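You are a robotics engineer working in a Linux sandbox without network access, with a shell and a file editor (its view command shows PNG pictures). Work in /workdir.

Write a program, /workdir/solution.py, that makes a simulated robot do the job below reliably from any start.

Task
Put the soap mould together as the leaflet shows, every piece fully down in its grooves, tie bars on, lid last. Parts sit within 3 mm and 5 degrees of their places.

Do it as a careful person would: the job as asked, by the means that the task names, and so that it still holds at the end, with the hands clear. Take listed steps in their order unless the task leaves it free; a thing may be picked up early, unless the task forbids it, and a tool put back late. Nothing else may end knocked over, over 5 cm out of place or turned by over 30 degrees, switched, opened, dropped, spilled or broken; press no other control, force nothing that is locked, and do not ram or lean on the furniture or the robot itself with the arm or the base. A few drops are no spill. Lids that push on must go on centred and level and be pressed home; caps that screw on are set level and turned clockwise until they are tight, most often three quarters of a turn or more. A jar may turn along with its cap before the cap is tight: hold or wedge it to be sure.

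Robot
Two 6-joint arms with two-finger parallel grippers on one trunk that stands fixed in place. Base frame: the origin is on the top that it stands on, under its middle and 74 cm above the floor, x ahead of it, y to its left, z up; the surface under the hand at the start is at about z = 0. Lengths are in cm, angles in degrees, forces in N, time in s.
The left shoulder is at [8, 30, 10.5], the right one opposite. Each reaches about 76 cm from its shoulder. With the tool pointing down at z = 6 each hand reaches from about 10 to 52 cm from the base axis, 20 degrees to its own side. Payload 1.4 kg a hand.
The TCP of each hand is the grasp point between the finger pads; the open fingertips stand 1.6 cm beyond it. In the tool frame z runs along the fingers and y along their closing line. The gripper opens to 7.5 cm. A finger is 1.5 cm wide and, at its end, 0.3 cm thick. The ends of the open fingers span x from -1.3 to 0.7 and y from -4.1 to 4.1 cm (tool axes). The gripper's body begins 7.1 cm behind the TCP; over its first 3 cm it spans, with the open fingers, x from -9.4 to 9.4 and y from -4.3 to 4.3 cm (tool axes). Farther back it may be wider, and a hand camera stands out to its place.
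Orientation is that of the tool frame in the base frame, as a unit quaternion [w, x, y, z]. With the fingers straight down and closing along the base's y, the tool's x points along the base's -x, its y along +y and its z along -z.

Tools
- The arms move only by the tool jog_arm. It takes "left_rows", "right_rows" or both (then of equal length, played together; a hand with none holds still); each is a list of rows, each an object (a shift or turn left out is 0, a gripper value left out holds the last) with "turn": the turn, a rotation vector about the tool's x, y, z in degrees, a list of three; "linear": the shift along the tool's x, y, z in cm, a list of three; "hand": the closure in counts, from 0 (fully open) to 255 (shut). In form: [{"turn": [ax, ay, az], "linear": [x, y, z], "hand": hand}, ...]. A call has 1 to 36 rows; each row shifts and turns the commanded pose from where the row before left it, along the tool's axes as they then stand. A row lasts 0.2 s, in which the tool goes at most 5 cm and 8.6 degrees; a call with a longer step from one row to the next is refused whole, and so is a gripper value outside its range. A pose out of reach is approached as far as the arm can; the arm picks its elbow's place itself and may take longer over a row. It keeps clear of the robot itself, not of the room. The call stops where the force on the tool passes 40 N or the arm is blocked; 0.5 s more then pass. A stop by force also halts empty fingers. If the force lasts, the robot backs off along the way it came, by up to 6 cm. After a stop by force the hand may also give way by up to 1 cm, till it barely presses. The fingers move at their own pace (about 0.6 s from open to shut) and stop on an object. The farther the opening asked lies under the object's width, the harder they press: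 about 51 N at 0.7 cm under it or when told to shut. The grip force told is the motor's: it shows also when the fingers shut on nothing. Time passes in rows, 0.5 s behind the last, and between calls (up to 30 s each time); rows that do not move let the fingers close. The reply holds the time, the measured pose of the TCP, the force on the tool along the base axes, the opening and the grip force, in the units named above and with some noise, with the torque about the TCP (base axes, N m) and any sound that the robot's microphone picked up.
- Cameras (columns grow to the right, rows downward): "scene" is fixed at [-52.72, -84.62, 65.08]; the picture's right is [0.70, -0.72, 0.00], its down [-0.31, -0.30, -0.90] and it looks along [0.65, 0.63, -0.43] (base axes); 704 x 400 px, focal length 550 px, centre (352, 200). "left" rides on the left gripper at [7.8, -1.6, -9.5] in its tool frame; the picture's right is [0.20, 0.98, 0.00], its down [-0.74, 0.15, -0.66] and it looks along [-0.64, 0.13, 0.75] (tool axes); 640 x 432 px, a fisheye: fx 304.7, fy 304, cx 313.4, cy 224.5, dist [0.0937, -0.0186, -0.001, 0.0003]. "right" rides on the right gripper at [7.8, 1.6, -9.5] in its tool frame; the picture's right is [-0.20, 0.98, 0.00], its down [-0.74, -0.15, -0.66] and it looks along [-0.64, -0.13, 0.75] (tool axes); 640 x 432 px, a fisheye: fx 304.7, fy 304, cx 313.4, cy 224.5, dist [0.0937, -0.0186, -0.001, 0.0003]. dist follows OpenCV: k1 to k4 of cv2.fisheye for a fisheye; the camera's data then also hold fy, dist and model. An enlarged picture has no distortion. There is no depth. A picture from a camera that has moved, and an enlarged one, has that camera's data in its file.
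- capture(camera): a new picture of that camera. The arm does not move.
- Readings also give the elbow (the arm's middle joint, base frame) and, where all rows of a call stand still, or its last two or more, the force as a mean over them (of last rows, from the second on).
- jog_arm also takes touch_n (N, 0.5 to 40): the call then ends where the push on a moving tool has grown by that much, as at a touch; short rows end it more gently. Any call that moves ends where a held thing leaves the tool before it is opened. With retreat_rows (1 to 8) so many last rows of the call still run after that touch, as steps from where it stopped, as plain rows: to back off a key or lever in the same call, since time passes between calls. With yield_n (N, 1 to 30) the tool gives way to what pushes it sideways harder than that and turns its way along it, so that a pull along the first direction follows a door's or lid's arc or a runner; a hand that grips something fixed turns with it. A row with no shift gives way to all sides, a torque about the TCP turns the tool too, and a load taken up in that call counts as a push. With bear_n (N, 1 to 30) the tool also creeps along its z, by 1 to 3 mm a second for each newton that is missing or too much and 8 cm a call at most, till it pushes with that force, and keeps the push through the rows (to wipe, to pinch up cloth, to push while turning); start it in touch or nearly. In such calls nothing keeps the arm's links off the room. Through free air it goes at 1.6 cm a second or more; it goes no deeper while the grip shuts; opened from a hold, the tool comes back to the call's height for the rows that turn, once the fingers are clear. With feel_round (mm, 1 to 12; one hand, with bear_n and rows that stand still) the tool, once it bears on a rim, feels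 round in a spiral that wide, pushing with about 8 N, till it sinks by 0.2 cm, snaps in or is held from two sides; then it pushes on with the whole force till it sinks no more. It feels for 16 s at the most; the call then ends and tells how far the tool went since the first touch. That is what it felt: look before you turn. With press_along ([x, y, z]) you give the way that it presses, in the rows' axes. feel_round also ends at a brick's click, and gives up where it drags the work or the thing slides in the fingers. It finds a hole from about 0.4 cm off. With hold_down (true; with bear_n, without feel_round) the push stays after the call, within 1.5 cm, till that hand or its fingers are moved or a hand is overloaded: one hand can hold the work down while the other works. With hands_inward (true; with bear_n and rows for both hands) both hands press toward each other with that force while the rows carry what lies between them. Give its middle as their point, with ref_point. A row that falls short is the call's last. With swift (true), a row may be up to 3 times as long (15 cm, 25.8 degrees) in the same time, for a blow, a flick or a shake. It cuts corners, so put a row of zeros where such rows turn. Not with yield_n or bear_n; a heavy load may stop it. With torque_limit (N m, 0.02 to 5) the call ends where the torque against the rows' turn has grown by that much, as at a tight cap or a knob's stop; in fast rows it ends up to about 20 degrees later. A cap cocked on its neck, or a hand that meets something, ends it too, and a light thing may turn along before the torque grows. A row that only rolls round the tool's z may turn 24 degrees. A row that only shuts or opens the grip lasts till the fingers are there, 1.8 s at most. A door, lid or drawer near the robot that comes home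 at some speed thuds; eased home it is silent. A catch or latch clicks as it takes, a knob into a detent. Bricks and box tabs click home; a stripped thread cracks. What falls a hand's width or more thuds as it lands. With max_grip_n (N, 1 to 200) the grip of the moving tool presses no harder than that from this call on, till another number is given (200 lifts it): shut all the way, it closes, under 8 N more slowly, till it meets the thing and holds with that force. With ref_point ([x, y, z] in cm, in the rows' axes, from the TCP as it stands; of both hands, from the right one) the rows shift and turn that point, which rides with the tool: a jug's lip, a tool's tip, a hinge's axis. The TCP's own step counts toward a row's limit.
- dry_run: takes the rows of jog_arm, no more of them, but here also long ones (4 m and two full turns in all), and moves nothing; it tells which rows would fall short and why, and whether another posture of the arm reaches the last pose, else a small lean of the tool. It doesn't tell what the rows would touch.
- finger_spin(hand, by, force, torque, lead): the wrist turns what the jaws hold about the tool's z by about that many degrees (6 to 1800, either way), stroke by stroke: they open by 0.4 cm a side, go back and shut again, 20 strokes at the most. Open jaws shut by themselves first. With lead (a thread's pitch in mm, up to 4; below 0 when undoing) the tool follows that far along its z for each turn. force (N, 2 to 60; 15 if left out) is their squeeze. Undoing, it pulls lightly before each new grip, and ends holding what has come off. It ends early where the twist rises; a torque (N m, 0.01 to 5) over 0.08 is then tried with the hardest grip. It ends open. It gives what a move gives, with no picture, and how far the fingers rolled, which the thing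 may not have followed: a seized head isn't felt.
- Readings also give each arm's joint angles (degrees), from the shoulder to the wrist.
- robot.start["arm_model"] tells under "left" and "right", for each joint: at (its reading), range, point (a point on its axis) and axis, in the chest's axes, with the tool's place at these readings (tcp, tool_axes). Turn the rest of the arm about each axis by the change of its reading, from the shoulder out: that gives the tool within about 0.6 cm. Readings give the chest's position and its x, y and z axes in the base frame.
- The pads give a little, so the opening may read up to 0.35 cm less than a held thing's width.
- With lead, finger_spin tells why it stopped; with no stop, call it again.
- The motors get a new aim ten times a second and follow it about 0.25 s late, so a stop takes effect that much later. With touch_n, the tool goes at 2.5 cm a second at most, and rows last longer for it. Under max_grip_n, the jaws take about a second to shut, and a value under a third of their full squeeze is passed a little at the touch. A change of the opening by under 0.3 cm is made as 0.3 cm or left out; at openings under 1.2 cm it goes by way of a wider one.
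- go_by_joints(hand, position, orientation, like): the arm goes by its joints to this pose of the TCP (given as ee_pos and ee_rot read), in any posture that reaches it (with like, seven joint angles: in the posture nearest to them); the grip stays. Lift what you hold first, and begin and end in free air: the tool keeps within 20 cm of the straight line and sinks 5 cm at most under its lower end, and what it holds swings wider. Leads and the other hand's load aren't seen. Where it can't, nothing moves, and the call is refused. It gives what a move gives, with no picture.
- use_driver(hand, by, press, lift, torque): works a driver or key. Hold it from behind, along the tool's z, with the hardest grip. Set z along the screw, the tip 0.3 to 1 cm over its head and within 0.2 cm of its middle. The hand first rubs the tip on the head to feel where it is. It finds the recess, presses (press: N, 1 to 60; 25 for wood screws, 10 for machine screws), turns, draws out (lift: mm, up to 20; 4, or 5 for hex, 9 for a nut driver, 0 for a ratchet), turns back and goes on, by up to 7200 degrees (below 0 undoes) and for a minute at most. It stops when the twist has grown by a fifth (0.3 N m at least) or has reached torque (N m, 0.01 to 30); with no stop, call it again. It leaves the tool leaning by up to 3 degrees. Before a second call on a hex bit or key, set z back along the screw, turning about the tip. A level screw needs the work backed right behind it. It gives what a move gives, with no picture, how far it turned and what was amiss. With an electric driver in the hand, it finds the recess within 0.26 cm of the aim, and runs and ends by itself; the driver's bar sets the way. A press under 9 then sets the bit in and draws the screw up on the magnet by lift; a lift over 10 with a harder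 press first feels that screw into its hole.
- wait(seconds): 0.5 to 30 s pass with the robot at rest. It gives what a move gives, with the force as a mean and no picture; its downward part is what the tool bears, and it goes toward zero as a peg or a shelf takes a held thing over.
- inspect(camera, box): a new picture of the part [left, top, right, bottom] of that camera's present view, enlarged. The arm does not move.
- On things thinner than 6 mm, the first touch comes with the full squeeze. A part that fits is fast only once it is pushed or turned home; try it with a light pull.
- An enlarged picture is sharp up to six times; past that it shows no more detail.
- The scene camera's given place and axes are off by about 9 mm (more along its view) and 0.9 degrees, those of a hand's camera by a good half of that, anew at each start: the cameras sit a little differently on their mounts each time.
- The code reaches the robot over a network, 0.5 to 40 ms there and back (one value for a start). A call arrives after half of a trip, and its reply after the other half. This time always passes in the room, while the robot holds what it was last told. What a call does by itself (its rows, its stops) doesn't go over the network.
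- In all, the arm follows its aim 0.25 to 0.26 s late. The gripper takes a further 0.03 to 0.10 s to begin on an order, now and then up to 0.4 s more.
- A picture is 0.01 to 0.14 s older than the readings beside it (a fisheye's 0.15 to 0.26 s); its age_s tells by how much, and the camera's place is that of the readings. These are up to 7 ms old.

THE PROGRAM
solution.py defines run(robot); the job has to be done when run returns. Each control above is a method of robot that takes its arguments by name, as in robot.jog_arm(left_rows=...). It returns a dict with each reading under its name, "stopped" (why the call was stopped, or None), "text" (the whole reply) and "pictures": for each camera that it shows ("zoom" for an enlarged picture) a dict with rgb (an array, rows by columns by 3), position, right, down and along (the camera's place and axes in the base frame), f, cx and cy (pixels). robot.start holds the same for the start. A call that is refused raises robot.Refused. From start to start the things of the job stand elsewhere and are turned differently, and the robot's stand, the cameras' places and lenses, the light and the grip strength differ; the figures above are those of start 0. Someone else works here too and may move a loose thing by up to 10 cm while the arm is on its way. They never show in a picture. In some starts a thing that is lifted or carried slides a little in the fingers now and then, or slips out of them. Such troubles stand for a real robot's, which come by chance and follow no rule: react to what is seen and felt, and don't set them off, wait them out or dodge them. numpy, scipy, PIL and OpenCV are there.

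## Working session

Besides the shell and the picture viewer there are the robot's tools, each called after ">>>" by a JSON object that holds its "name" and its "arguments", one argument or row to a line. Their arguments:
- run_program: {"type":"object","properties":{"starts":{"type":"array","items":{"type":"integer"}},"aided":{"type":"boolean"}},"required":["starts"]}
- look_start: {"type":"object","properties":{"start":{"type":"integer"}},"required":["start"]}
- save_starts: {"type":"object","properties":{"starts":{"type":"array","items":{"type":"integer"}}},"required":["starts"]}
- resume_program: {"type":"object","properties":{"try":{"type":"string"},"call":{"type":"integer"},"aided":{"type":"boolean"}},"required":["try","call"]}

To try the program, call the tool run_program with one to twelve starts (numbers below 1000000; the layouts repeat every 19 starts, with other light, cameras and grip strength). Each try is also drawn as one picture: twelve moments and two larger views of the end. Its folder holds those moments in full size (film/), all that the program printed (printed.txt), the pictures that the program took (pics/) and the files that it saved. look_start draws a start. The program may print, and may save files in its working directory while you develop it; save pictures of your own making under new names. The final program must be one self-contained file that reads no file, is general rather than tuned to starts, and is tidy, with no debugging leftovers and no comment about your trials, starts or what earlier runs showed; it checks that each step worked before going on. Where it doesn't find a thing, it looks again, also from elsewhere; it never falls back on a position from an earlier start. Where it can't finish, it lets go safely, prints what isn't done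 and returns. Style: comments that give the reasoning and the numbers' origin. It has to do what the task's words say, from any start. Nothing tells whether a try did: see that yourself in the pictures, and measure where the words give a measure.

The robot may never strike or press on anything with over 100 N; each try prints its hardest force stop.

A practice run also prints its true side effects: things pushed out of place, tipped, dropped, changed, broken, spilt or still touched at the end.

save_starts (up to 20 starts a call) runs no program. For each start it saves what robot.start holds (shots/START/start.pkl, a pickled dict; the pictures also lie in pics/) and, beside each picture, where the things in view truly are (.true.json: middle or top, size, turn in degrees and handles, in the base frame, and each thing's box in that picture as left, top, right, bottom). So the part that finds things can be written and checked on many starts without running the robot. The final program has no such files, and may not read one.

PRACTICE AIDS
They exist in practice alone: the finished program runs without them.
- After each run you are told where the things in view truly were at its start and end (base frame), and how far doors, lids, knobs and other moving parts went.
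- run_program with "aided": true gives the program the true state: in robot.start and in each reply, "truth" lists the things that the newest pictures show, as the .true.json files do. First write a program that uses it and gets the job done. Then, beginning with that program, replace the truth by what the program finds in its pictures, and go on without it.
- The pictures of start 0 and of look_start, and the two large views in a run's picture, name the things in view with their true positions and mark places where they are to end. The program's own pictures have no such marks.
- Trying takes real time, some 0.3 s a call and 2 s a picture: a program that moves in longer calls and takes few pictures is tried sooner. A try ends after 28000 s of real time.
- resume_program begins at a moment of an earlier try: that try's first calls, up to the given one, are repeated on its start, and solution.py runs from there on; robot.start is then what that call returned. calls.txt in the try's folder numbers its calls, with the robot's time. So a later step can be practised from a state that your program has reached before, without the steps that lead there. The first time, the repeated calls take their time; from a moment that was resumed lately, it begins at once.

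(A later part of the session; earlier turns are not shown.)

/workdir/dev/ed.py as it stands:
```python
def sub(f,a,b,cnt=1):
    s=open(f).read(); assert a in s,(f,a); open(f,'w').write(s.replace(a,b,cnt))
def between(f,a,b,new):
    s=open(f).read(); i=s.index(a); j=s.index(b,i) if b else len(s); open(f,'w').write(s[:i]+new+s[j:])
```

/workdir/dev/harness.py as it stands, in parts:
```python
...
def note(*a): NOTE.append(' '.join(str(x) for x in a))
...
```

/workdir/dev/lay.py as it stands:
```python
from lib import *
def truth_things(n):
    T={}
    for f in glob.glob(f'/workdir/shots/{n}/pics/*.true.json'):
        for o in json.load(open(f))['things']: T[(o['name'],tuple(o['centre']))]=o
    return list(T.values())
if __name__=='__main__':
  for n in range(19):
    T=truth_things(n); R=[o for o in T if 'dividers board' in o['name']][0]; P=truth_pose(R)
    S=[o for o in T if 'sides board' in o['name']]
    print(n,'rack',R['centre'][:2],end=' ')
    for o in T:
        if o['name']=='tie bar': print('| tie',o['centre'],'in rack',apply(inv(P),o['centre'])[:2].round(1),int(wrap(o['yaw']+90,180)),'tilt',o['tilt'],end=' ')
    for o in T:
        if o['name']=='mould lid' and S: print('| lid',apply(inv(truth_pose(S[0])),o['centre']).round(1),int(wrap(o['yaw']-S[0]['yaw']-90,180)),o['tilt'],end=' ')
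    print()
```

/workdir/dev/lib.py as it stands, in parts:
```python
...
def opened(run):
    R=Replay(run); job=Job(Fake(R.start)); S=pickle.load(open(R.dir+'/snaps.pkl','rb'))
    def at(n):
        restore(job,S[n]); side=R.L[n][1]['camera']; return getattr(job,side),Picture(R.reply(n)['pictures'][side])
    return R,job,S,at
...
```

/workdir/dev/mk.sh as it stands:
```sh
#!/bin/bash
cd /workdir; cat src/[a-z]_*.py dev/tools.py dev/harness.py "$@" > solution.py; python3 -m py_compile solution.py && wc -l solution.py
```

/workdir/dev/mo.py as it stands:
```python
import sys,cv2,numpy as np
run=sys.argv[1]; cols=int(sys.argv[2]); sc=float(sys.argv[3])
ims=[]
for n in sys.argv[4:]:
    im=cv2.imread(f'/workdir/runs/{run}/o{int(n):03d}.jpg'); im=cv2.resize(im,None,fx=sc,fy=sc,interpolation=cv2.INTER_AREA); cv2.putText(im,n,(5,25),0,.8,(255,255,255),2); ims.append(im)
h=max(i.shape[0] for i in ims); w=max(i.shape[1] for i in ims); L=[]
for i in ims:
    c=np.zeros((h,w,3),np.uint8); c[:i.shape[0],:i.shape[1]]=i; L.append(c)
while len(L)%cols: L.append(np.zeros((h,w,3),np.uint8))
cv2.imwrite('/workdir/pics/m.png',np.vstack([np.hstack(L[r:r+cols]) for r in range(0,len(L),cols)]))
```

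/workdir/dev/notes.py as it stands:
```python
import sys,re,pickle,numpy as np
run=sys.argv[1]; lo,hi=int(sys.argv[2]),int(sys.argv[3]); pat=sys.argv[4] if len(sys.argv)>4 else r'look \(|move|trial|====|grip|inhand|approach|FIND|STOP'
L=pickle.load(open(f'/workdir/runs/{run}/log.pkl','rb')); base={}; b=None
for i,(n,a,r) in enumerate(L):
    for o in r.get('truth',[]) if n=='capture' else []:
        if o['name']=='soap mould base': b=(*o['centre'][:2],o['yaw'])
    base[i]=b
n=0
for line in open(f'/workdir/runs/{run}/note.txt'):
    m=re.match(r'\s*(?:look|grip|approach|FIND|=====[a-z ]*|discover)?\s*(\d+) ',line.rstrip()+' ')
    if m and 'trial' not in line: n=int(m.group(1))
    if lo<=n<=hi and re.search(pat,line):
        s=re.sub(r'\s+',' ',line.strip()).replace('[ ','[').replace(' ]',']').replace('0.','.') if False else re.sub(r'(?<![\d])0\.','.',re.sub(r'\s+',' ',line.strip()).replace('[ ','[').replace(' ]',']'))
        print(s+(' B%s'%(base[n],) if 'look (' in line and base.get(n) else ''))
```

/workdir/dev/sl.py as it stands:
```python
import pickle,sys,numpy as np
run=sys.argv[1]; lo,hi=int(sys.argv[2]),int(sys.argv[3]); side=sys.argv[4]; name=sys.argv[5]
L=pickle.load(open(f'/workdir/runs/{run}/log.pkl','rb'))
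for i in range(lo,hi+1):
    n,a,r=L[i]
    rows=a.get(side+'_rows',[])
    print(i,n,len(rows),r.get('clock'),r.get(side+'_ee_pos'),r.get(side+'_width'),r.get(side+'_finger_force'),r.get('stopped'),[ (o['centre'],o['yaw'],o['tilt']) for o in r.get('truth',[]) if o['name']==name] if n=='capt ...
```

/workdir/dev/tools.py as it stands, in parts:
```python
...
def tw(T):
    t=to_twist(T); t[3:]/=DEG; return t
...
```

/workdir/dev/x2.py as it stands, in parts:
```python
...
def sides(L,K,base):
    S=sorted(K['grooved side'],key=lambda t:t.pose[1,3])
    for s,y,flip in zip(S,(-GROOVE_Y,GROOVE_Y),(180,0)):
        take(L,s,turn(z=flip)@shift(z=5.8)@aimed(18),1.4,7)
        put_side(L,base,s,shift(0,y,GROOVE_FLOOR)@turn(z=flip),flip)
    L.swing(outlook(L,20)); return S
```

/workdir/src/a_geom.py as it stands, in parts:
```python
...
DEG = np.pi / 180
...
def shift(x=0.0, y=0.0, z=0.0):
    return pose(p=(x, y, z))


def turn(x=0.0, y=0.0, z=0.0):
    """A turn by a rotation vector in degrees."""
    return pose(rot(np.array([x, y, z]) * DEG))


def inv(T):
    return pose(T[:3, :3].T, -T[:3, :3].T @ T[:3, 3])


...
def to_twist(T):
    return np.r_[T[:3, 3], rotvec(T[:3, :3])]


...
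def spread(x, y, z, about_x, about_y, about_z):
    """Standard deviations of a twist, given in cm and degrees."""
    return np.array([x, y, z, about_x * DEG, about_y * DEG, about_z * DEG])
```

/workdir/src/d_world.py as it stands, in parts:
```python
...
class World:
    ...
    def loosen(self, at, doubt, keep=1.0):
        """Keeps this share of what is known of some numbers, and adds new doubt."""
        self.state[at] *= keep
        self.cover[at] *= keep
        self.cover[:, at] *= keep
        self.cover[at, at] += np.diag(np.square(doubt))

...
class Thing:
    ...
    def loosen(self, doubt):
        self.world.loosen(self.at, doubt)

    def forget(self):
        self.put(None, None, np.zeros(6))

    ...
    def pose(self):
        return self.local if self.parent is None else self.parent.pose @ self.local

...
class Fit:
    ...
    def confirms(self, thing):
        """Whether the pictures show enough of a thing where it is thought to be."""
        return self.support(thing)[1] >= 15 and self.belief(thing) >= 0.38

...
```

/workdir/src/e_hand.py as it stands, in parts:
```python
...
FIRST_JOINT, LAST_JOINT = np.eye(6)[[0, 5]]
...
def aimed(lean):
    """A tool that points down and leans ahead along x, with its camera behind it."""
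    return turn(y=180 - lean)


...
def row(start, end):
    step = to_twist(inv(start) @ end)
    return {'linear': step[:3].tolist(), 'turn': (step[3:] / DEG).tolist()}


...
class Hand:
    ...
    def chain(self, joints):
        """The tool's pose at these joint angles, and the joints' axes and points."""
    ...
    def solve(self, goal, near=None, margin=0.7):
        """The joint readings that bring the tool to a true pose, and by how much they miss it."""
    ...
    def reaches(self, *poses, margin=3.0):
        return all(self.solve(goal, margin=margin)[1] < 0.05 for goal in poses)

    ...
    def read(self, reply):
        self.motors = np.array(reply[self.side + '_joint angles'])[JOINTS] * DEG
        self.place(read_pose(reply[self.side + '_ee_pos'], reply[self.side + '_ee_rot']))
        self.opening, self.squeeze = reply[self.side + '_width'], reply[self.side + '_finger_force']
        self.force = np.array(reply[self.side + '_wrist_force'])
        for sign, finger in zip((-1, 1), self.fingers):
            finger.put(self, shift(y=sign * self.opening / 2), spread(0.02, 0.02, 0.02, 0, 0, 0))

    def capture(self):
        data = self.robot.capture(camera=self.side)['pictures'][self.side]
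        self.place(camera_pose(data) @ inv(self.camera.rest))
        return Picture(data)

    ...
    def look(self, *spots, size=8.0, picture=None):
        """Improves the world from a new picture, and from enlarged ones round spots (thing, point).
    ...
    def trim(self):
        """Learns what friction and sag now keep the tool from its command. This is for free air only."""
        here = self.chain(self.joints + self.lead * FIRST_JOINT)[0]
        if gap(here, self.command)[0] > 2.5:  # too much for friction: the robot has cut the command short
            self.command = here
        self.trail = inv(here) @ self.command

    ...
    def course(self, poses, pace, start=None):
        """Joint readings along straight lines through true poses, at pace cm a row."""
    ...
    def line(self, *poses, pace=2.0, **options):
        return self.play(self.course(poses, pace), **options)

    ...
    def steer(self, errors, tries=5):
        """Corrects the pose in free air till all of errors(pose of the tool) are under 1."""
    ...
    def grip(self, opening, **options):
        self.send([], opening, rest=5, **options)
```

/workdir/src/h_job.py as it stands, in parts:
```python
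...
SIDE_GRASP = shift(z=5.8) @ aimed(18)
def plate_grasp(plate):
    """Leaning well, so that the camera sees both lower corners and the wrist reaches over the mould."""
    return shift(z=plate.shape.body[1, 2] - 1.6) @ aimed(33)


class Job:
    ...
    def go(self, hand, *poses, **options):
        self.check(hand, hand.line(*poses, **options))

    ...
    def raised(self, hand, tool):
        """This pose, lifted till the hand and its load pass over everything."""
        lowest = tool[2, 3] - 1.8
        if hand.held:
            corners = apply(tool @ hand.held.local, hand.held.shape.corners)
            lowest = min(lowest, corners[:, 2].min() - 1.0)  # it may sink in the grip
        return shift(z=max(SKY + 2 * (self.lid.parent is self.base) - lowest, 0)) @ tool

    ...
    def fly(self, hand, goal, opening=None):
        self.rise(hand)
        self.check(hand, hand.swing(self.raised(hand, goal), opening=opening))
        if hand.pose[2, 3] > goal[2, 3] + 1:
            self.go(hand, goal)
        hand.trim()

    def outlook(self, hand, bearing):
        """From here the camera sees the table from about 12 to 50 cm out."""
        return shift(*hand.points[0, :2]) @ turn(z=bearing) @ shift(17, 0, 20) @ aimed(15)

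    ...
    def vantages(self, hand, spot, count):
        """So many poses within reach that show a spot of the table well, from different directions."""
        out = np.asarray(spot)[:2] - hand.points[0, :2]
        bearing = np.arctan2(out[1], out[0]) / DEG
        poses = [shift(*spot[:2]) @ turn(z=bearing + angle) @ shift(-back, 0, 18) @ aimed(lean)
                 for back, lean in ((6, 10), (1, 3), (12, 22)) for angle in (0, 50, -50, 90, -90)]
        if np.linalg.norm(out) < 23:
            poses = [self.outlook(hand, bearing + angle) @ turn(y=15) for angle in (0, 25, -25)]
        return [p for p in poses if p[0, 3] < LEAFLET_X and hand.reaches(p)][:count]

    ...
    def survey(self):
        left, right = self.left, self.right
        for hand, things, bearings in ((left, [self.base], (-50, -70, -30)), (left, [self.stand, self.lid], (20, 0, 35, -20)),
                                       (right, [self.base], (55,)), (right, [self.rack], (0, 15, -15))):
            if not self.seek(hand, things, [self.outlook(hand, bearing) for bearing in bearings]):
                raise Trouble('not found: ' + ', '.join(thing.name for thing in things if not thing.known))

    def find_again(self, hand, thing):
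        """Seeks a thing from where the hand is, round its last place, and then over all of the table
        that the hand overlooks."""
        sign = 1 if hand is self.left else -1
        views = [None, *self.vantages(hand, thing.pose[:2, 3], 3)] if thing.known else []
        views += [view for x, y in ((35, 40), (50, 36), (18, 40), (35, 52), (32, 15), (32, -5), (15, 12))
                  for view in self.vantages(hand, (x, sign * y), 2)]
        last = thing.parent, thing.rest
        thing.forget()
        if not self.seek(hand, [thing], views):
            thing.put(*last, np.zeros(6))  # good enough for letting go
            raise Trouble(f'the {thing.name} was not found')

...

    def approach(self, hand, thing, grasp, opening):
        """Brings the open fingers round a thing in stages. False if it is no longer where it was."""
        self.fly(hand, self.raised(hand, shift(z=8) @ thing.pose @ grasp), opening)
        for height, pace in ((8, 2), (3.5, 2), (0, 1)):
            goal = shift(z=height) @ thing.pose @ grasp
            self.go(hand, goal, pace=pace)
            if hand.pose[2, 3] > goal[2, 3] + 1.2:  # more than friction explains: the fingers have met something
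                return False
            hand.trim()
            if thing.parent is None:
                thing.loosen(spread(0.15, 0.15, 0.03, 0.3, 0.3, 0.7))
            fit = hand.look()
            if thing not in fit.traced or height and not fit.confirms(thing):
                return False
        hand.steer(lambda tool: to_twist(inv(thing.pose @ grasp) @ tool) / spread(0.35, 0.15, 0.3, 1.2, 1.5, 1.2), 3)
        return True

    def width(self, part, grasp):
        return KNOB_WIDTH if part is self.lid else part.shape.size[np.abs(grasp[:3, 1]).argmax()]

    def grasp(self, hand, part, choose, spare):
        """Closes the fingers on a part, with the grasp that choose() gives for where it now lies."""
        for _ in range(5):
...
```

```bash
cd /workdir/dev; cat > nv.py <<'E'
from lib import *
R,job,S,at=opened('022_start0')
h=job.right; print(h.points[0],h.limits.T/DEG)
for z in (13.4,16,20):
  for r in (9,11,13,15,17,20,24,28):
    for lean in range(-20,40,1):
        T=shift(*h.points[0,:2])@turn(z=-40)@shift(r,0,z)@aimed(lean)
        if h.reaches(T): break
    C=inv(shift(*h.points[0,:2])@turn(z=-40))@T@h.camera.rest
    print(z,r,'lean',lean,'cam',C[:3,3],'near %.1f'%(C[0,3]+(C[2,3]-2)*np.tan((lean-1.5)*DEG)),(h.solve(T)[0]/DEG).round(0))
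E
OMP_NUM_THREADS=1 python3 nv.py; python3 lay.py
```

```text
[  6.  -30.    6.4] [[-148.  173.]
 [ -88.  118.]
 [   2.  175.]
 [ -88.   88.]
 [   2.  178.]
 [-118.  118.]]
13.4 9 lean 3 cam [ 0.7   1.66 22.45] near 1.2 [-40. -33. 125.  85.  90.  -0.]
13.4 11 lean -3 cam [ 3.69  1.66 23.26] near 2.0 [-40. -23. 121.  85.  90.  -0.]
13.4 13 lean -7 cam [ 6.4   1.66 23.75] near 3.1 [-40. -15. 117.  85.  90.  -0.]
13.4 15 lean -9 cam [ 8.76  1.66 23.97] near 4.7 [-40.  -9. 113.  85.  90.  -0.]
13.4 17 lean -10 cam [10.95  1.66 24.08] near 6.5 [-40.  -4. 109.  85.  90.  -0.]
13.4 20 lean -10 cam [13.95  1.66 24.08] near 9.5 [-40.   3. 102.  85.  90.  -0.]
13.4 24 lean -8 cam [17.58  1.66 23.86] near 13.9 [-40.  10.  94.  84.  90.  -0.]
13.4 28 lean -6 cam [21.22  1.66 23.63] near 18.4 [-40.  17.  84.  85.  90.  -0.]
16 9 lean 17 cam [-1.24  1.66 22.77] near 4.5 [-40. -45. 122.  85.  90.  -0.]
16 11 lean 10 cam [ 1.66  1.66 23.97] near 4.9 [-40. -34. 119.  85.  90.  -0.]
16 13 lean 5 cam [ 4.39  1.66 24.75] near 5.8 [-40. -25. 115.  85.  90.  -0.]
16 15 lean 2 cam [ 6.86  1.66 25.19] near 7.1 [-40. -18. 111.  85.  90.  -0.]
16 17 lean 0 cam [ 9.19  1.66 25.47] near 8.6 [-40. -12. 107.  85.  90.  -0.]
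16 20 lean -2 cam [12.52  1.66 25.74] near 11.1 [-40.  -4. 101.  85.  90.  -0.]
16 24 lean -1 cam [16.35  1.66 25.6 ] near 15.3 [-40.   4.  93.  84.  90.  -0.]
16 28 lean 0 cam [20.19  1.66 25.47] near 19.6 [-40.  12.  83.  85.  90.  -0.]
20 9 lean 32 cam [-2.64  1.66 23.89] near 10.2 [-40. -53. 116.  85.  90.  -0.]
20 11 lean 25 cam [-0.08  1.66 25.28] near 10.0 [-40. -43. 113.  85.  90.  -0.]
20 13 lean 20 cam [ 2.42  1.66 26.22] near 10.5 [-40. -35. 110.  85.  90.  -0.]
20 15 lean 16 cam [ 4.88  1.66 26.95] near 11.3 [-40. -28. 107.  85.  90.  -0.]
20 17 lean 13 cam [ 7.26  1.66 27.47] near 12.4 [-40. -21. 103.  85.  90.  -0.]
20 20 lean 10 cam [10.66  1.66 27.97] near 14.5 [-40. -13.  97.  85.  90.  -0.]
20 24 lean 9 cam [14.8   1.66 28.13] near 18.2 [-40.  -3.  89.  85.  90.  -0.]
20 28 lean 9 cam [18.8   1.66 28.13] near 22.2 [-40.   6.  80.  85.  90.  -0.]
0 rack [36.5, -26.5] | tie [19.4, -37.0, 2.2] in rack [-17.1 -10.5] -31 tilt 0 | tie [25.5, -29.8, 2.2] in rack [-11.   -3.3] -5 tilt 0 | lid [-0.  -5.8  3.4] 0 0 
1 rack [36.5, -27.5] | tie [33.4, -36.3, 2.2] in rack [-3.6 -8.6] -63 tilt 0 | tie [51.5, -36.2, 2.2] in rack [14.5 -9.5] 51 tilt 0 | lid [ 0.1 -5.8  3.4] 0 0 
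2 rack [36.5, -31.5] | tie [22.1, -41.6, 2.2] in rack [-14.4 -10.1] 77 tilt 0 | tie [55.9, -32.4, 1.1] in rack [19.4 -0.9] 1 tilt 90 | lid [-0.  -5.8  3.4] 0 0 
3 rack [36.1, -26.0] | tie [26.2, -38.3, 2.0] in rack [-10.1 -12.1] -49 tilt 13 | tie [42.1, -35.5, 2.2] in rack [ 5.8 -9.6] -30 tilt 0 | lid [-1.3 -6.5  3.4] -9 0 
4 rack [36.5, -31.5] | tie [24.7, -36.0, 2.2] in rack [-11.8  -4.5] 13 tilt 0 | tie [21.4, -42.3, 2.2] in rack [-15.1 -10.8] 5 tilt 0 | lid [ 0.  -5.8  3.4] 0 0 
5 rack [36.5, -36.5] | tie [29.6, -50.7, 0.8] in rack [ -6.9 -14.2] 0 tilt 180 | tie [43.0, -46.0, 2.2] in rack [ 6.5 -9.5] 86 tilt 0 | lid [ 0.  -5.9  3.4] 0 0 
6 rack [36.8, -27.3] | tie [33.3, -36.2, 2.2] in rack [-3.5 -8.9] 70 tilt 0 | tie [50.2, -40.3, 0.8] in rack [ 13.4 -13. ] 5 tilt 0 | lid [ -2.3 -11.3   3.4] -28 0 
7 rack [36.5, -26.5] | tie [21.1, -36.7, 2.2] in rack [-15.4 -10.2] -8 tilt 0 | tie [36.7, -34.7, 2.2] in rack [ 0.2 -8.2] 35 tilt 0 | lid [ 0.  -5.8  3.4] 0 0 
8 rack [36.5, -26.5] | tie [40.1, -36.8, 2.2] in rack [  3.6 -10.3] 2 tilt 0 | tie [20.4, -34.0, 2.2] in rack [-16.1  -7.5] 30 tilt 0 | lid [ -2.  -14.6   3.2] -33 7 
9 rack [36.5, -36.5] | tie [28.6, -47.0, 2.2] in rack [ -7.9 -10.5] 10 tilt 0 | tie [53.3, -47.5, 2.2] in rack [ 16.8 -11. ] -1 tilt 0 | lid [-0.2 -8.1  3.4] 0 0 
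10 rack [36.5, -31.5] | tie [15.4, -36.9, 0.8] in rack [-21.1  -5.4] -88 tilt 180 | tie [39.9, -41.8, 2.2] in rack [  3.4 -10.3] -68 tilt 0 | lid [ -1.8 -12.4   3.4] 58 0 
11 rack [36.5, -26.5] | tie [43.7, -31.0, 2.2] in rack [ 7.2 -4.5] 12 tilt 0 | tie [37.3, -36.8, 2.2] in rack [  0.8 -10.3] 2 tilt 0 | lid [  2.3 -14.6   3. ] -7 11 
12 rack [35.4, -24.1] | tie [20.3, -31.4, 2.2] in rack [-14.4  -8.6] -86 tilt 0 | tie [51.0, -31.9, 2.2] in rack [16.2 -6.4] 15 tilt 0 | lid [ 0.1 -5.8  3.4] 0 0 
13 rack [38.1, -26.9] | tie [34.5, -38.1, 2.2] in rack [ -3.4 -11.3] 12 tilt 0 | tie [50.4, -30.6, 2.2] in rack [12.4 -3.5] 4 tilt 0 | lid [  1.6 -14.5   3.2] 28 7 
14 rack [36.5, -26.5] | tie [22.7, -36.7, 2.2] in rack [-13.8 -10.2] 31 tilt 0 | tie [51.0, -37.3, 2.2] in rack [ 14.5 -10.8] 63 tilt 0 | lid [ 0.  -5.8  3.4] 0 0 
15 rack [36.6, -22.5] | tie [20.5, -31.3, 2.2] in rack [-16.3  -8.5] -53 tilt 0 | tie [52.9, -30.0, 2.2] in rack [16.2 -7.8] -49 tilt 0 | lid [-0.  -5.8  3.4] 0 0 
16 rack [37.7, -37.5] | tie [23.9, -42.2, 2.2] in rack [-13.6  -5.2] 20 tilt 0 | tie [50.5, -45.4, 2.2] in rack [13.1 -7.4] -85 tilt 0 | lid [-0.  -5.8  3.4] 0 0 
17 rack [33.9, -23.8] | tie [18.9, -31.8, 2.2] in rack [-14.6  -8.8] 54 tilt 0 | tie [47.4, -31.3, 2.2] in rack [13.9 -6.8] -45 tilt 0 | lid [-0.  -5.8  3.4] 0 0 
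18 rack [36.5, -36.5] | tie [48.3, -45.5, 2.2] in rack [11.8 -9. ] 59 tilt 0 | lid [ 0.1 -5.9  3.4] 0 0 
```

```bash
cd /workdir; cat dev/x6.py dev/x5.py; grep -n "=====" runs/022_start{0,10,18}/note.txt | grep -E "tie|end"; python3 dev/notes.py 022_start2 10 24 '.'
```

```text
def _run(robot):
    job=Job(robot); h=job.right; L=job.left; R=[]
    job.survey()
    rng=np.random.default_rng(int(robot.start['right_ee_pos'][2]*100))
    job.fly(h,job.outlook(h,-20))
    def dry(cmds):
        rows=[]; last=h.command
        for c in cmds:
            st=to_twist(inv(last)@c); rows.append({'linear':st[:3].tolist(),'turn':(st[3:]/DEG).tolist()}); last=c
        return robot.dry_run(right_rows=rows)
    k=0
    while k<150:
        r,b,hd,lean=rng.uniform(7,21),rng.uniform(-70,20),rng.uniform(-115,115),rng.uniform(-8,30)
        G=shift(6,-30)@turn(z=b)@shift(r,0,rng.uniform(2,4))@turn(z=hd)@aimed(lean)
        top=shift(z=10)@G
        q,m=h.inverse(G,h.solve(G)[0],h.limits)
        if m>.05: continue
        q1=h.inverse(top,q,h.limits)[0]
        rep=dry([h.chain(h.joints+(q1-h.joints)*s)[0] for s in(.25,.5,.75,1)]+[shift(z=z)@G for z in(7,4,2,0)])
        if k<4: print({a:b for a,b in rep.items()})
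        R.append((G,q,rep['text'])); k+=1
    pickle.dump(R,open('x.pkl','wb'))
    # drag
    tie=min([t for t in job.ties if t.known],key=lambda t:t.pose[2,3])
    if len([t for t in job.ties if t.known])<2:
        tie=[t for t in job.ties if not t.known][0]; job.find_again(h,tie)
    job.seek(h,[tie],job.vantages(h,tie.pose[:2,3])[:1])
    mid=apply(tie.pose,(0,0,.75)); top=apply(tie.pose,np.stack(np.meshgrid(*tie.shape.body.T),-1).reshape(-1,3))[:,2].max()
    d=unit(np.cross(tie.pose[:3,0],UP)); d*=np.sign(d@(mid-job.rack.pose[:3,3]))
    out=mid[:2]-h.points[0,:2]
    g=inv(tie.pose)@shift(*(mid-.3*d)[:2],top+.6)@turn(z=np.arctan2(out[1],out[0])/DEG)@aimed(20)@shift(-.7,0,-1.6)
    print('approach',job.approach(h,tie,g,0),tie.pose.round(2))
    T=tie.pose@g
    for p in (shift(z=-1.1),pose(p=1.5*d-1.1*UP),pose(p=3*d-1.1*UP),pose(p=4.5*d-1.1*UP)):
        h.line(p@T,pace=.5); h.capture(); print((h.pose[:3,3]-T[:3,3]).round(2),h.force,[(o['centre'],o['yaw'],o['tilt']) for o in robot.truth if o['name']=='tie bar' and o['centre'][0]>45])
    h.relax(); job.rise(h); h.capture(); print([(o['centre'],o['yaw'],o['tilt']) for o in robot.truth if o['name']=='tie bar'])
    # lid
    job.park(h)
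    grasps=[flip@turn(z=a)@shift(z=2.8)@aimed(15) for a in(0,-30,30) for flip in(STILL,HALF_TURN)]
    job.take(L,job.lid,lambda:job.best_grasp(L,job.lid,grasps,5.7,[job.lid.pose]),KNOB_WIDTH,3.0)
    job.fly(L,shift(35,14,30)@turn(z=0)@inv(job.lid.local))
    for view in(shift(30,-12,22)@turn(z=80)@aimed(70),shift(24,-10,18)@turn(z=60)@aimed(75)):
        job.fly(h,view); p=h.capture()
        for x in(-13,13):
            for y in(-4,4): h.enlarge(p,apply(job.lid.pose,(x,y,0)),6)
    pickle.dump((job.lid.pose,h.camera.pose),open('y.pkl','wb'))
def _run(robot):
    job=Job(robot); h=job.right; R=[]; SAVE[0]=False
    job.seek(h,[job.base],[job.outlook(h,55)])
    G=plate_grasp(job.ends[0]); seat=lambda: job.base.pose@shift(-4.4,0,2.6)@turn(z=90)
    job.fly(h,seat()@shift(z=8)@G,1.0); h.look(); job.fly(h,seat()@shift(z=3)@G,1.0); h.look(); h.look()
    q0=h.joints.copy(); rng=np.random.default_rng(0)
    def cmd(path,rest=1): h.send([h.chain(q)[0] for q in path],rest=rest)
    def at(z): return h.inverse(shift(z=z)@h.chain(q0)[0],q0,h.limits)[0]
    def rec(tag,qc):
        job.world.loosen(h.slack,spread(.1,.1,.1,.3,.3,.3)); h.look()
        T=inv(seat())@h.pose@inv(G); C=inv(seat())@h.chain(qc)[0]@inv(G); M=inv(seat())@h.reading@inv(G)
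        R.append((tag,qc.copy(),h.motors.copy(),[np.r_[apply(X,(4.8,0,0)),apply(X,(-4.8,0,0))] for X in (T,C,M)]))
    e0=np.array([1,0,0,0,0,0])*DEG; e5=np.array([0,0,0,0,0,1])*DEG
    S={'plain':[0,0,0,0],'dither':[-.8,.55,-.35,.2,0],'side':[-.8,-.8,-.3,.15,.15,0],'dither2':[-.7,-.7,.45,.45,-.25,-.25,0]}
    for name,w in S.items():
        for k in range(12):
            d=rng.normal(0,.12)*e0+rng.normal(0,.5)*e5
            zs=np.interp(np.arange(len(w)),[0,1,len(w)-3,len(w)-1],[.6,1.1,1.1,0])
            cmd([at(z)+d+a*(e0+2*e5) for z,a in zip(zs,w)]); rec((name,0),at(0)+d)
            cmd([at(z)+d for z in(-.4,-.8,-1.2)]); rec((name,1),at(-1.2)+d)
    pickle.dump(R,open('x.pkl','wb'))
runs/022_start0/note.txt:104:===== end board 117
runs/022_start0/note.txt:144:===== end board 157
runs/022_start0/note.txt:407:===== tie bar 428
runs/022_start0/note.txt:460:===== tie bar 485
runs/022_start10/note.txt:93:===== end board 114
runs/022_start10/note.txt:193:===== end board 221
runs/022_start10/note.txt:470:===== tie bar 500
runs/022_start10/note.txt:509:===== tie bar 539
runs/022_start18/note.txt:91:===== end board 121
runs/022_start18/note.txt:136:===== end board 166
runs/022_start18/note.txt:401:===== tie bar 440
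runs/022_start18/note.txt:431:===== tie bar 472
look 10 right .87 214 inn [-.31 .05 .18 .06 .2 -.29] chi 1.1
discover 10 rack True [35.43 -31.79 .] 0 [-. -. 1.]
placed []
===== placing the base 10
look 13 right .89 621 inn [.04 .09 .38 .02 -.19 -.14] chi 2.6
look 15 right .82 601 inn [-.07 .03 .12 -.05 .23 .25] chi 3.3
look 17 right .87 501 inn [-.05 -. -.04 -.12 -.12 -.01] chi 2.2
hop 18 [1 1 1 1 0 0] [.09 1.16 .08 -1.61 . .] miss [-.03 1.27 -4.49 4.51 .04 .02]
hop 19 [1 1 1 1 0 0] [.02 .01 2.03 -2.72 . .] miss [-.02 -1.74 1.4 .23 -.01 -.16]
hop 20 [1 1 1 1 0 0] [.02 .75 .51 -1.65 . .] miss [.01 -.5 -1.01 1.93 . -.09]
approach 20 base True [.09 -.35 -.88 .59 .27 -.41] grasp [. 6.6 3.2] 180
STOPPED 21 clock: 35.0
left_ee_pos: [21.84, 35.75, 20.74]
left_ee_rot: [.146, -.17, .974, .019]
left_wrist_force: [.2, 1.4, .2]
left_mean force: [.05, -.15, -.47]
left_torque: [-.02, .0, -.01]
left_width: 7.52
left_finger_force: .1
left_joint angles: [-20.8, -24.3, .0, 103.6, 83.8, 88.9, -.8]
left_elbow: [-2.3, 26.89, 34.6]
right_ee_pos: [34.79, 9.28, 4.16]
right_ee_rot: [-.01, .223, .975, .022]
right_wrist_force: [-2.2, -2.5, .1]
right_mean force: [1.93, -.38, 13.22]
right_torque: [-.03, -.01, .04]
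right_width: 2.12
right_finger_force: 6.5
right_joint angles: [48.0, 56.3, .0, 40.9, 81.1, 87.8, 73.8]
right_elbow: [22.01, -12.18, 25.19]
right joints allow a turn about the tool's z of: [40.0, -20.0]
chest position: [-.0, .03, 10.5]
chest axes: [[1.0, .0, .0], [.0, 1.0, .0], [.0, .0, 1.0]]
stops so far: 1, the hardest at 40 N
stopped in row 1 (right hand): the force on the tool passed its limit at 40 N (the readings are from after the stop); the commanded pose is now the measured one
grip 21 (0,) 2.12 6.5
```

```bash
cd /workdir; python3 dev/mo.py 022_start2 2 0.8 15 17 24 27; python3 dev/sl.py 022_start2 11 28 right 'soap mould base'
```

```text
11 jog_arm 15 24.9 [33.94, 7.84, 12.89] 3.24 0.0 None  []
12 jog_arm 3 26.0 [34.13, 7.75, 11.05] 3.24 0.0 None  []
13 capture 0 None None None None None [([32.5, 2.8, 1.3], 157.0, 0)] []
14 jog_arm 4 27.6 [35.23, 9.33, 6.63] 3.24 0.0 None  []
15 capture 0 None None None None None [([32.5, 2.8, 1.3], 157.0, 0)] []
16 jog_arm 5 29.4 [34.43, 8.86, 4.45] 3.24 0.0 None  []
17 capture 0 None None None None None [([32.5, 2.8, 1.3], 157.0, 0)] []
18 jog_arm 5 31.1 [34.5, 8.96, 4.38] 3.24 0.4 None  []
19 jog_arm 5 32.6 [34.47, 8.96, 4.35] 3.28 0.5 None  []
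20 jog_arm 5 34.2 [34.48, 8.98, 4.31] 3.28 1.2 None  []
21 jog_arm 5 35.0 [34.79, 9.28, 4.16] 2.12 6.5 stopped in row 1 (right hand): the force on the tool passed its limit at 40 N (the readings are from after the stop); the commanded pose is now the measured one  []
22 jog_arm 2 36.0 [33.91, 9.75, 4.11] 1.84 0.5 None  []
23 jog_arm 2 37.3 [32.87, 10.25, 3.71] 1.8 56.8 None  []
24 jog_arm 2 38.2 [32.75, 10.34, 3.68] 1.8 57.1 None  []
25 capture 0 None None None None None [([32.5, 2.8, 1.3], 157.0, 0)] []
26 jog_arm 2 39.4 [32.51, 10.65, 3.68] 1.8 57.1 None  []
27 jog_arm 2 40.3 [31.76, 11.42, 3.7] 1.8 56.8 None  []
28 jog_arm 2 41.2 [30.74, 12.38, 3.87] 1.8 57.2 None  [][ WARN:0@0.025] global loadsave.cpp:275 findDecoder imread_('/workdir/runs/022_start2/o024.jpg'): can't open/read file: check file path/integrity
Traceback (most recent call last):
  File "/workdir/dev/mo.py", line 5, in <module>
    im=cv2.imread(f'/workdir/runs/{run}/o{int(n):03d}.jpg'); im=cv2.resize(im,None,fx=sc,fy=sc,interpolation=cv2.INTER_AREA); cv2.putText(im,n,(5,25),0,.8,(255,255,255),2); ims.append(im)
                                                                ~~~~~~~~~~^^^^^^^^^^^^^^^^^^^^^^^^^^^^^^^^^^^^^^^^^^^^^^^^^^
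cv2.error: OpenCV(4.12.0) /io/opencv/modules/imgproc/src/resize.cpp:4208: error: (-215:Assertion failed) !ssize.empty() in function 'resize'
```

View /workdir/pics/m.png

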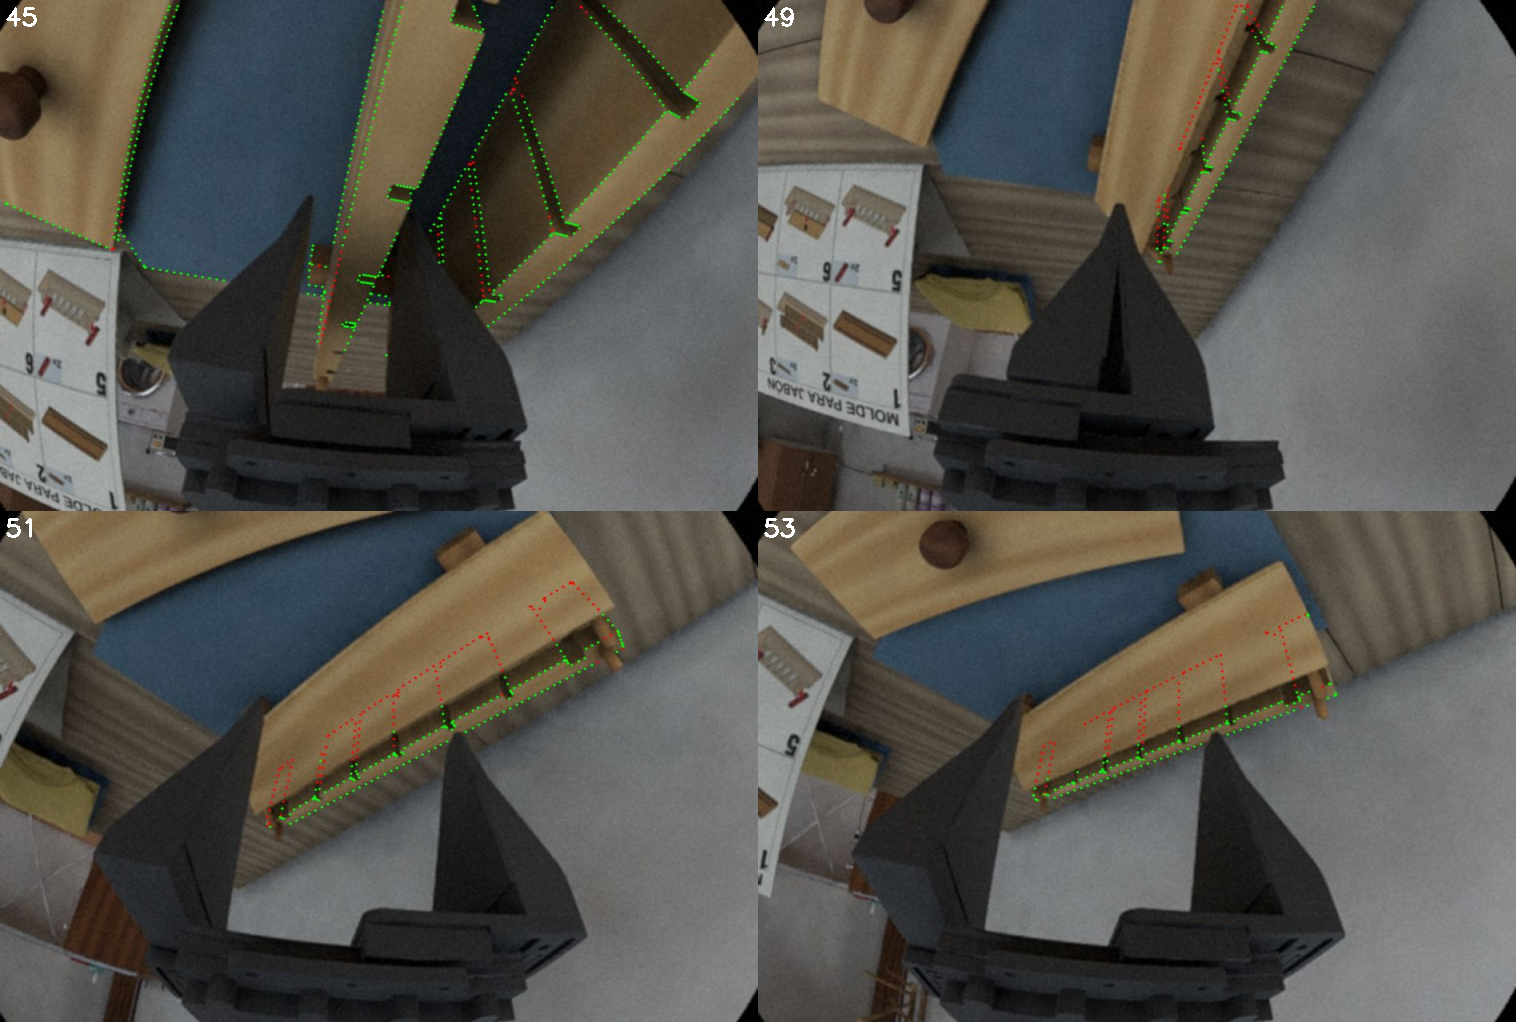

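```bash
cd /workdir; cp -r src old/v022; cat > dev/e.py <<'E'
import sys; sys.path.insert(0,'/workdir/dev')
from ed import *
F='/workdir/src/h_job.py'
sub(F,"""            poses = [self.outlook(hand, bearing + angle) @ turn(y=15) for angle in (0, 25, -25)]
""","""            poses = [shift(*hand.points[0, :2]) @ turn(z=bearing + angle) @ shift(14, 0, 16) @ aimed(7) for angle in (0, 25, -25)]
""")
sub(F,"((35, 40), (50, 36), (18, 40), (35, 52)","((18, 37), (35, 40), (50, 36), (35, 52)")
between(F,"    def approach(","    def width(",'''    def approach(self, hand, thing, grasp, opening):
        """Brings the open fingers round a thing in stages. False if it is no longer where it was."""
        def errors(height, tool):
            return to_twist(inv(shift(z=height) @ thing.pose @ grasp) @ tool) / spread(0.35, 0.15, 0.3, 1.2, 1.5, 1.2)
        self.fly(hand, self.raised(hand, shift(z=8) @ thing.pose @ grasp), opening)
        for height, pace in ((8, 2), (3.8, 2), (0, 1)):
            goal = shift(z=height) @ thing.pose @ grasp
            self.go(hand, goal, pace=pace)
            note('  reached',height,tw(inv(goal)@hand.pose),'%.2f'%(hand.pose[2, 3]-goal[2, 3]))
            if hand.pose[2, 3] > goal[2, 3] + (1.5 if height else 0.7):  # more than friction explains
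                return False
            hand.trim()
            if thing.parent is None:
                thing.loosen(spread(0.15, 0.15, 0.03, 0.3, 0.3, 0.7))
            fit = hand.look()
            if thing not in fit.traced or height and not fit.confirms(thing):
                return False
            if height < 8:  # the fingers have to be in line before they pass the thing's top
                hand.steer(lambda tool: errors(height, tool) / (2 if height else 1), 2)
        return True

''')
E
python3 dev/e.py
cat > dev/x7.py <<'E'
def _run(robot):
    job=Job(robot); h=job.right; L=job.left
    job.survey()
    seed=int(robot.start['right_ee_pos'][2]*100); rng=np.random.default_rng(seed)
    P=job.dividers+job.ends
    def drop(hand,part,choose,spare):
        job.grasp(hand,part,choose,spare); T=hand.pose; b=part.pose
        hand.line(shift(z=2.5)@T,pace=.8); T=hand.pose
        path=hand.course([shift(z=10)@T],2.0); k=rng.integers(1,4)
        rows=[]
        for q in path:
            c=hand.chain(q+hand.lead*FIRST_JOINT)[0]@hand.trail; rows.append(row(hand.command,c)); hand.command=c
        rows[k]['hand']=int(255*(1-(hand.opening+.4)/7.5))
        hand.read(robot.jog_arm(**{hand.side+'_rows':rows+[{}]})); hand.command=hand.reading
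        part.forget(); hand.capture(); hand.grip(7.5); hand.trim()
        for v in job.vantages(hand,b[:2,3],2):
            job.fly(hand,job.raised(hand,v)); hand.look()
        nm={'side':'grooved side'}.get(part.name,part.name)
        print(part.name,k,hand.robot.n,'at',b[:2,3],[(o['centre'],o['yaw'],o['tilt']) for o in robot.truth if o['name']==nm and (o['tilt']>3 or o['centre'][2]>(4.3 if nm=='divider' else 4.6 if nm=='end board' else 6.2))])
    for k in ((5,2,0),(6,3,0))[seed%2]:
        p=P[k]
        try: drop(h,p,lambda:turn(z=180*(p.pose[1,0]<0))@plate_grasp(p),1.8)
        except Trouble as t: print(k,t)
    s=job.sides[0]
    drop(L,s,lambda:turn(z=180*(s.pose[0,0]<0))@SIDE_GRASP,2.2)
E
dev/mk.sh dev/x7.py
```

```text
1906 solution.py
```

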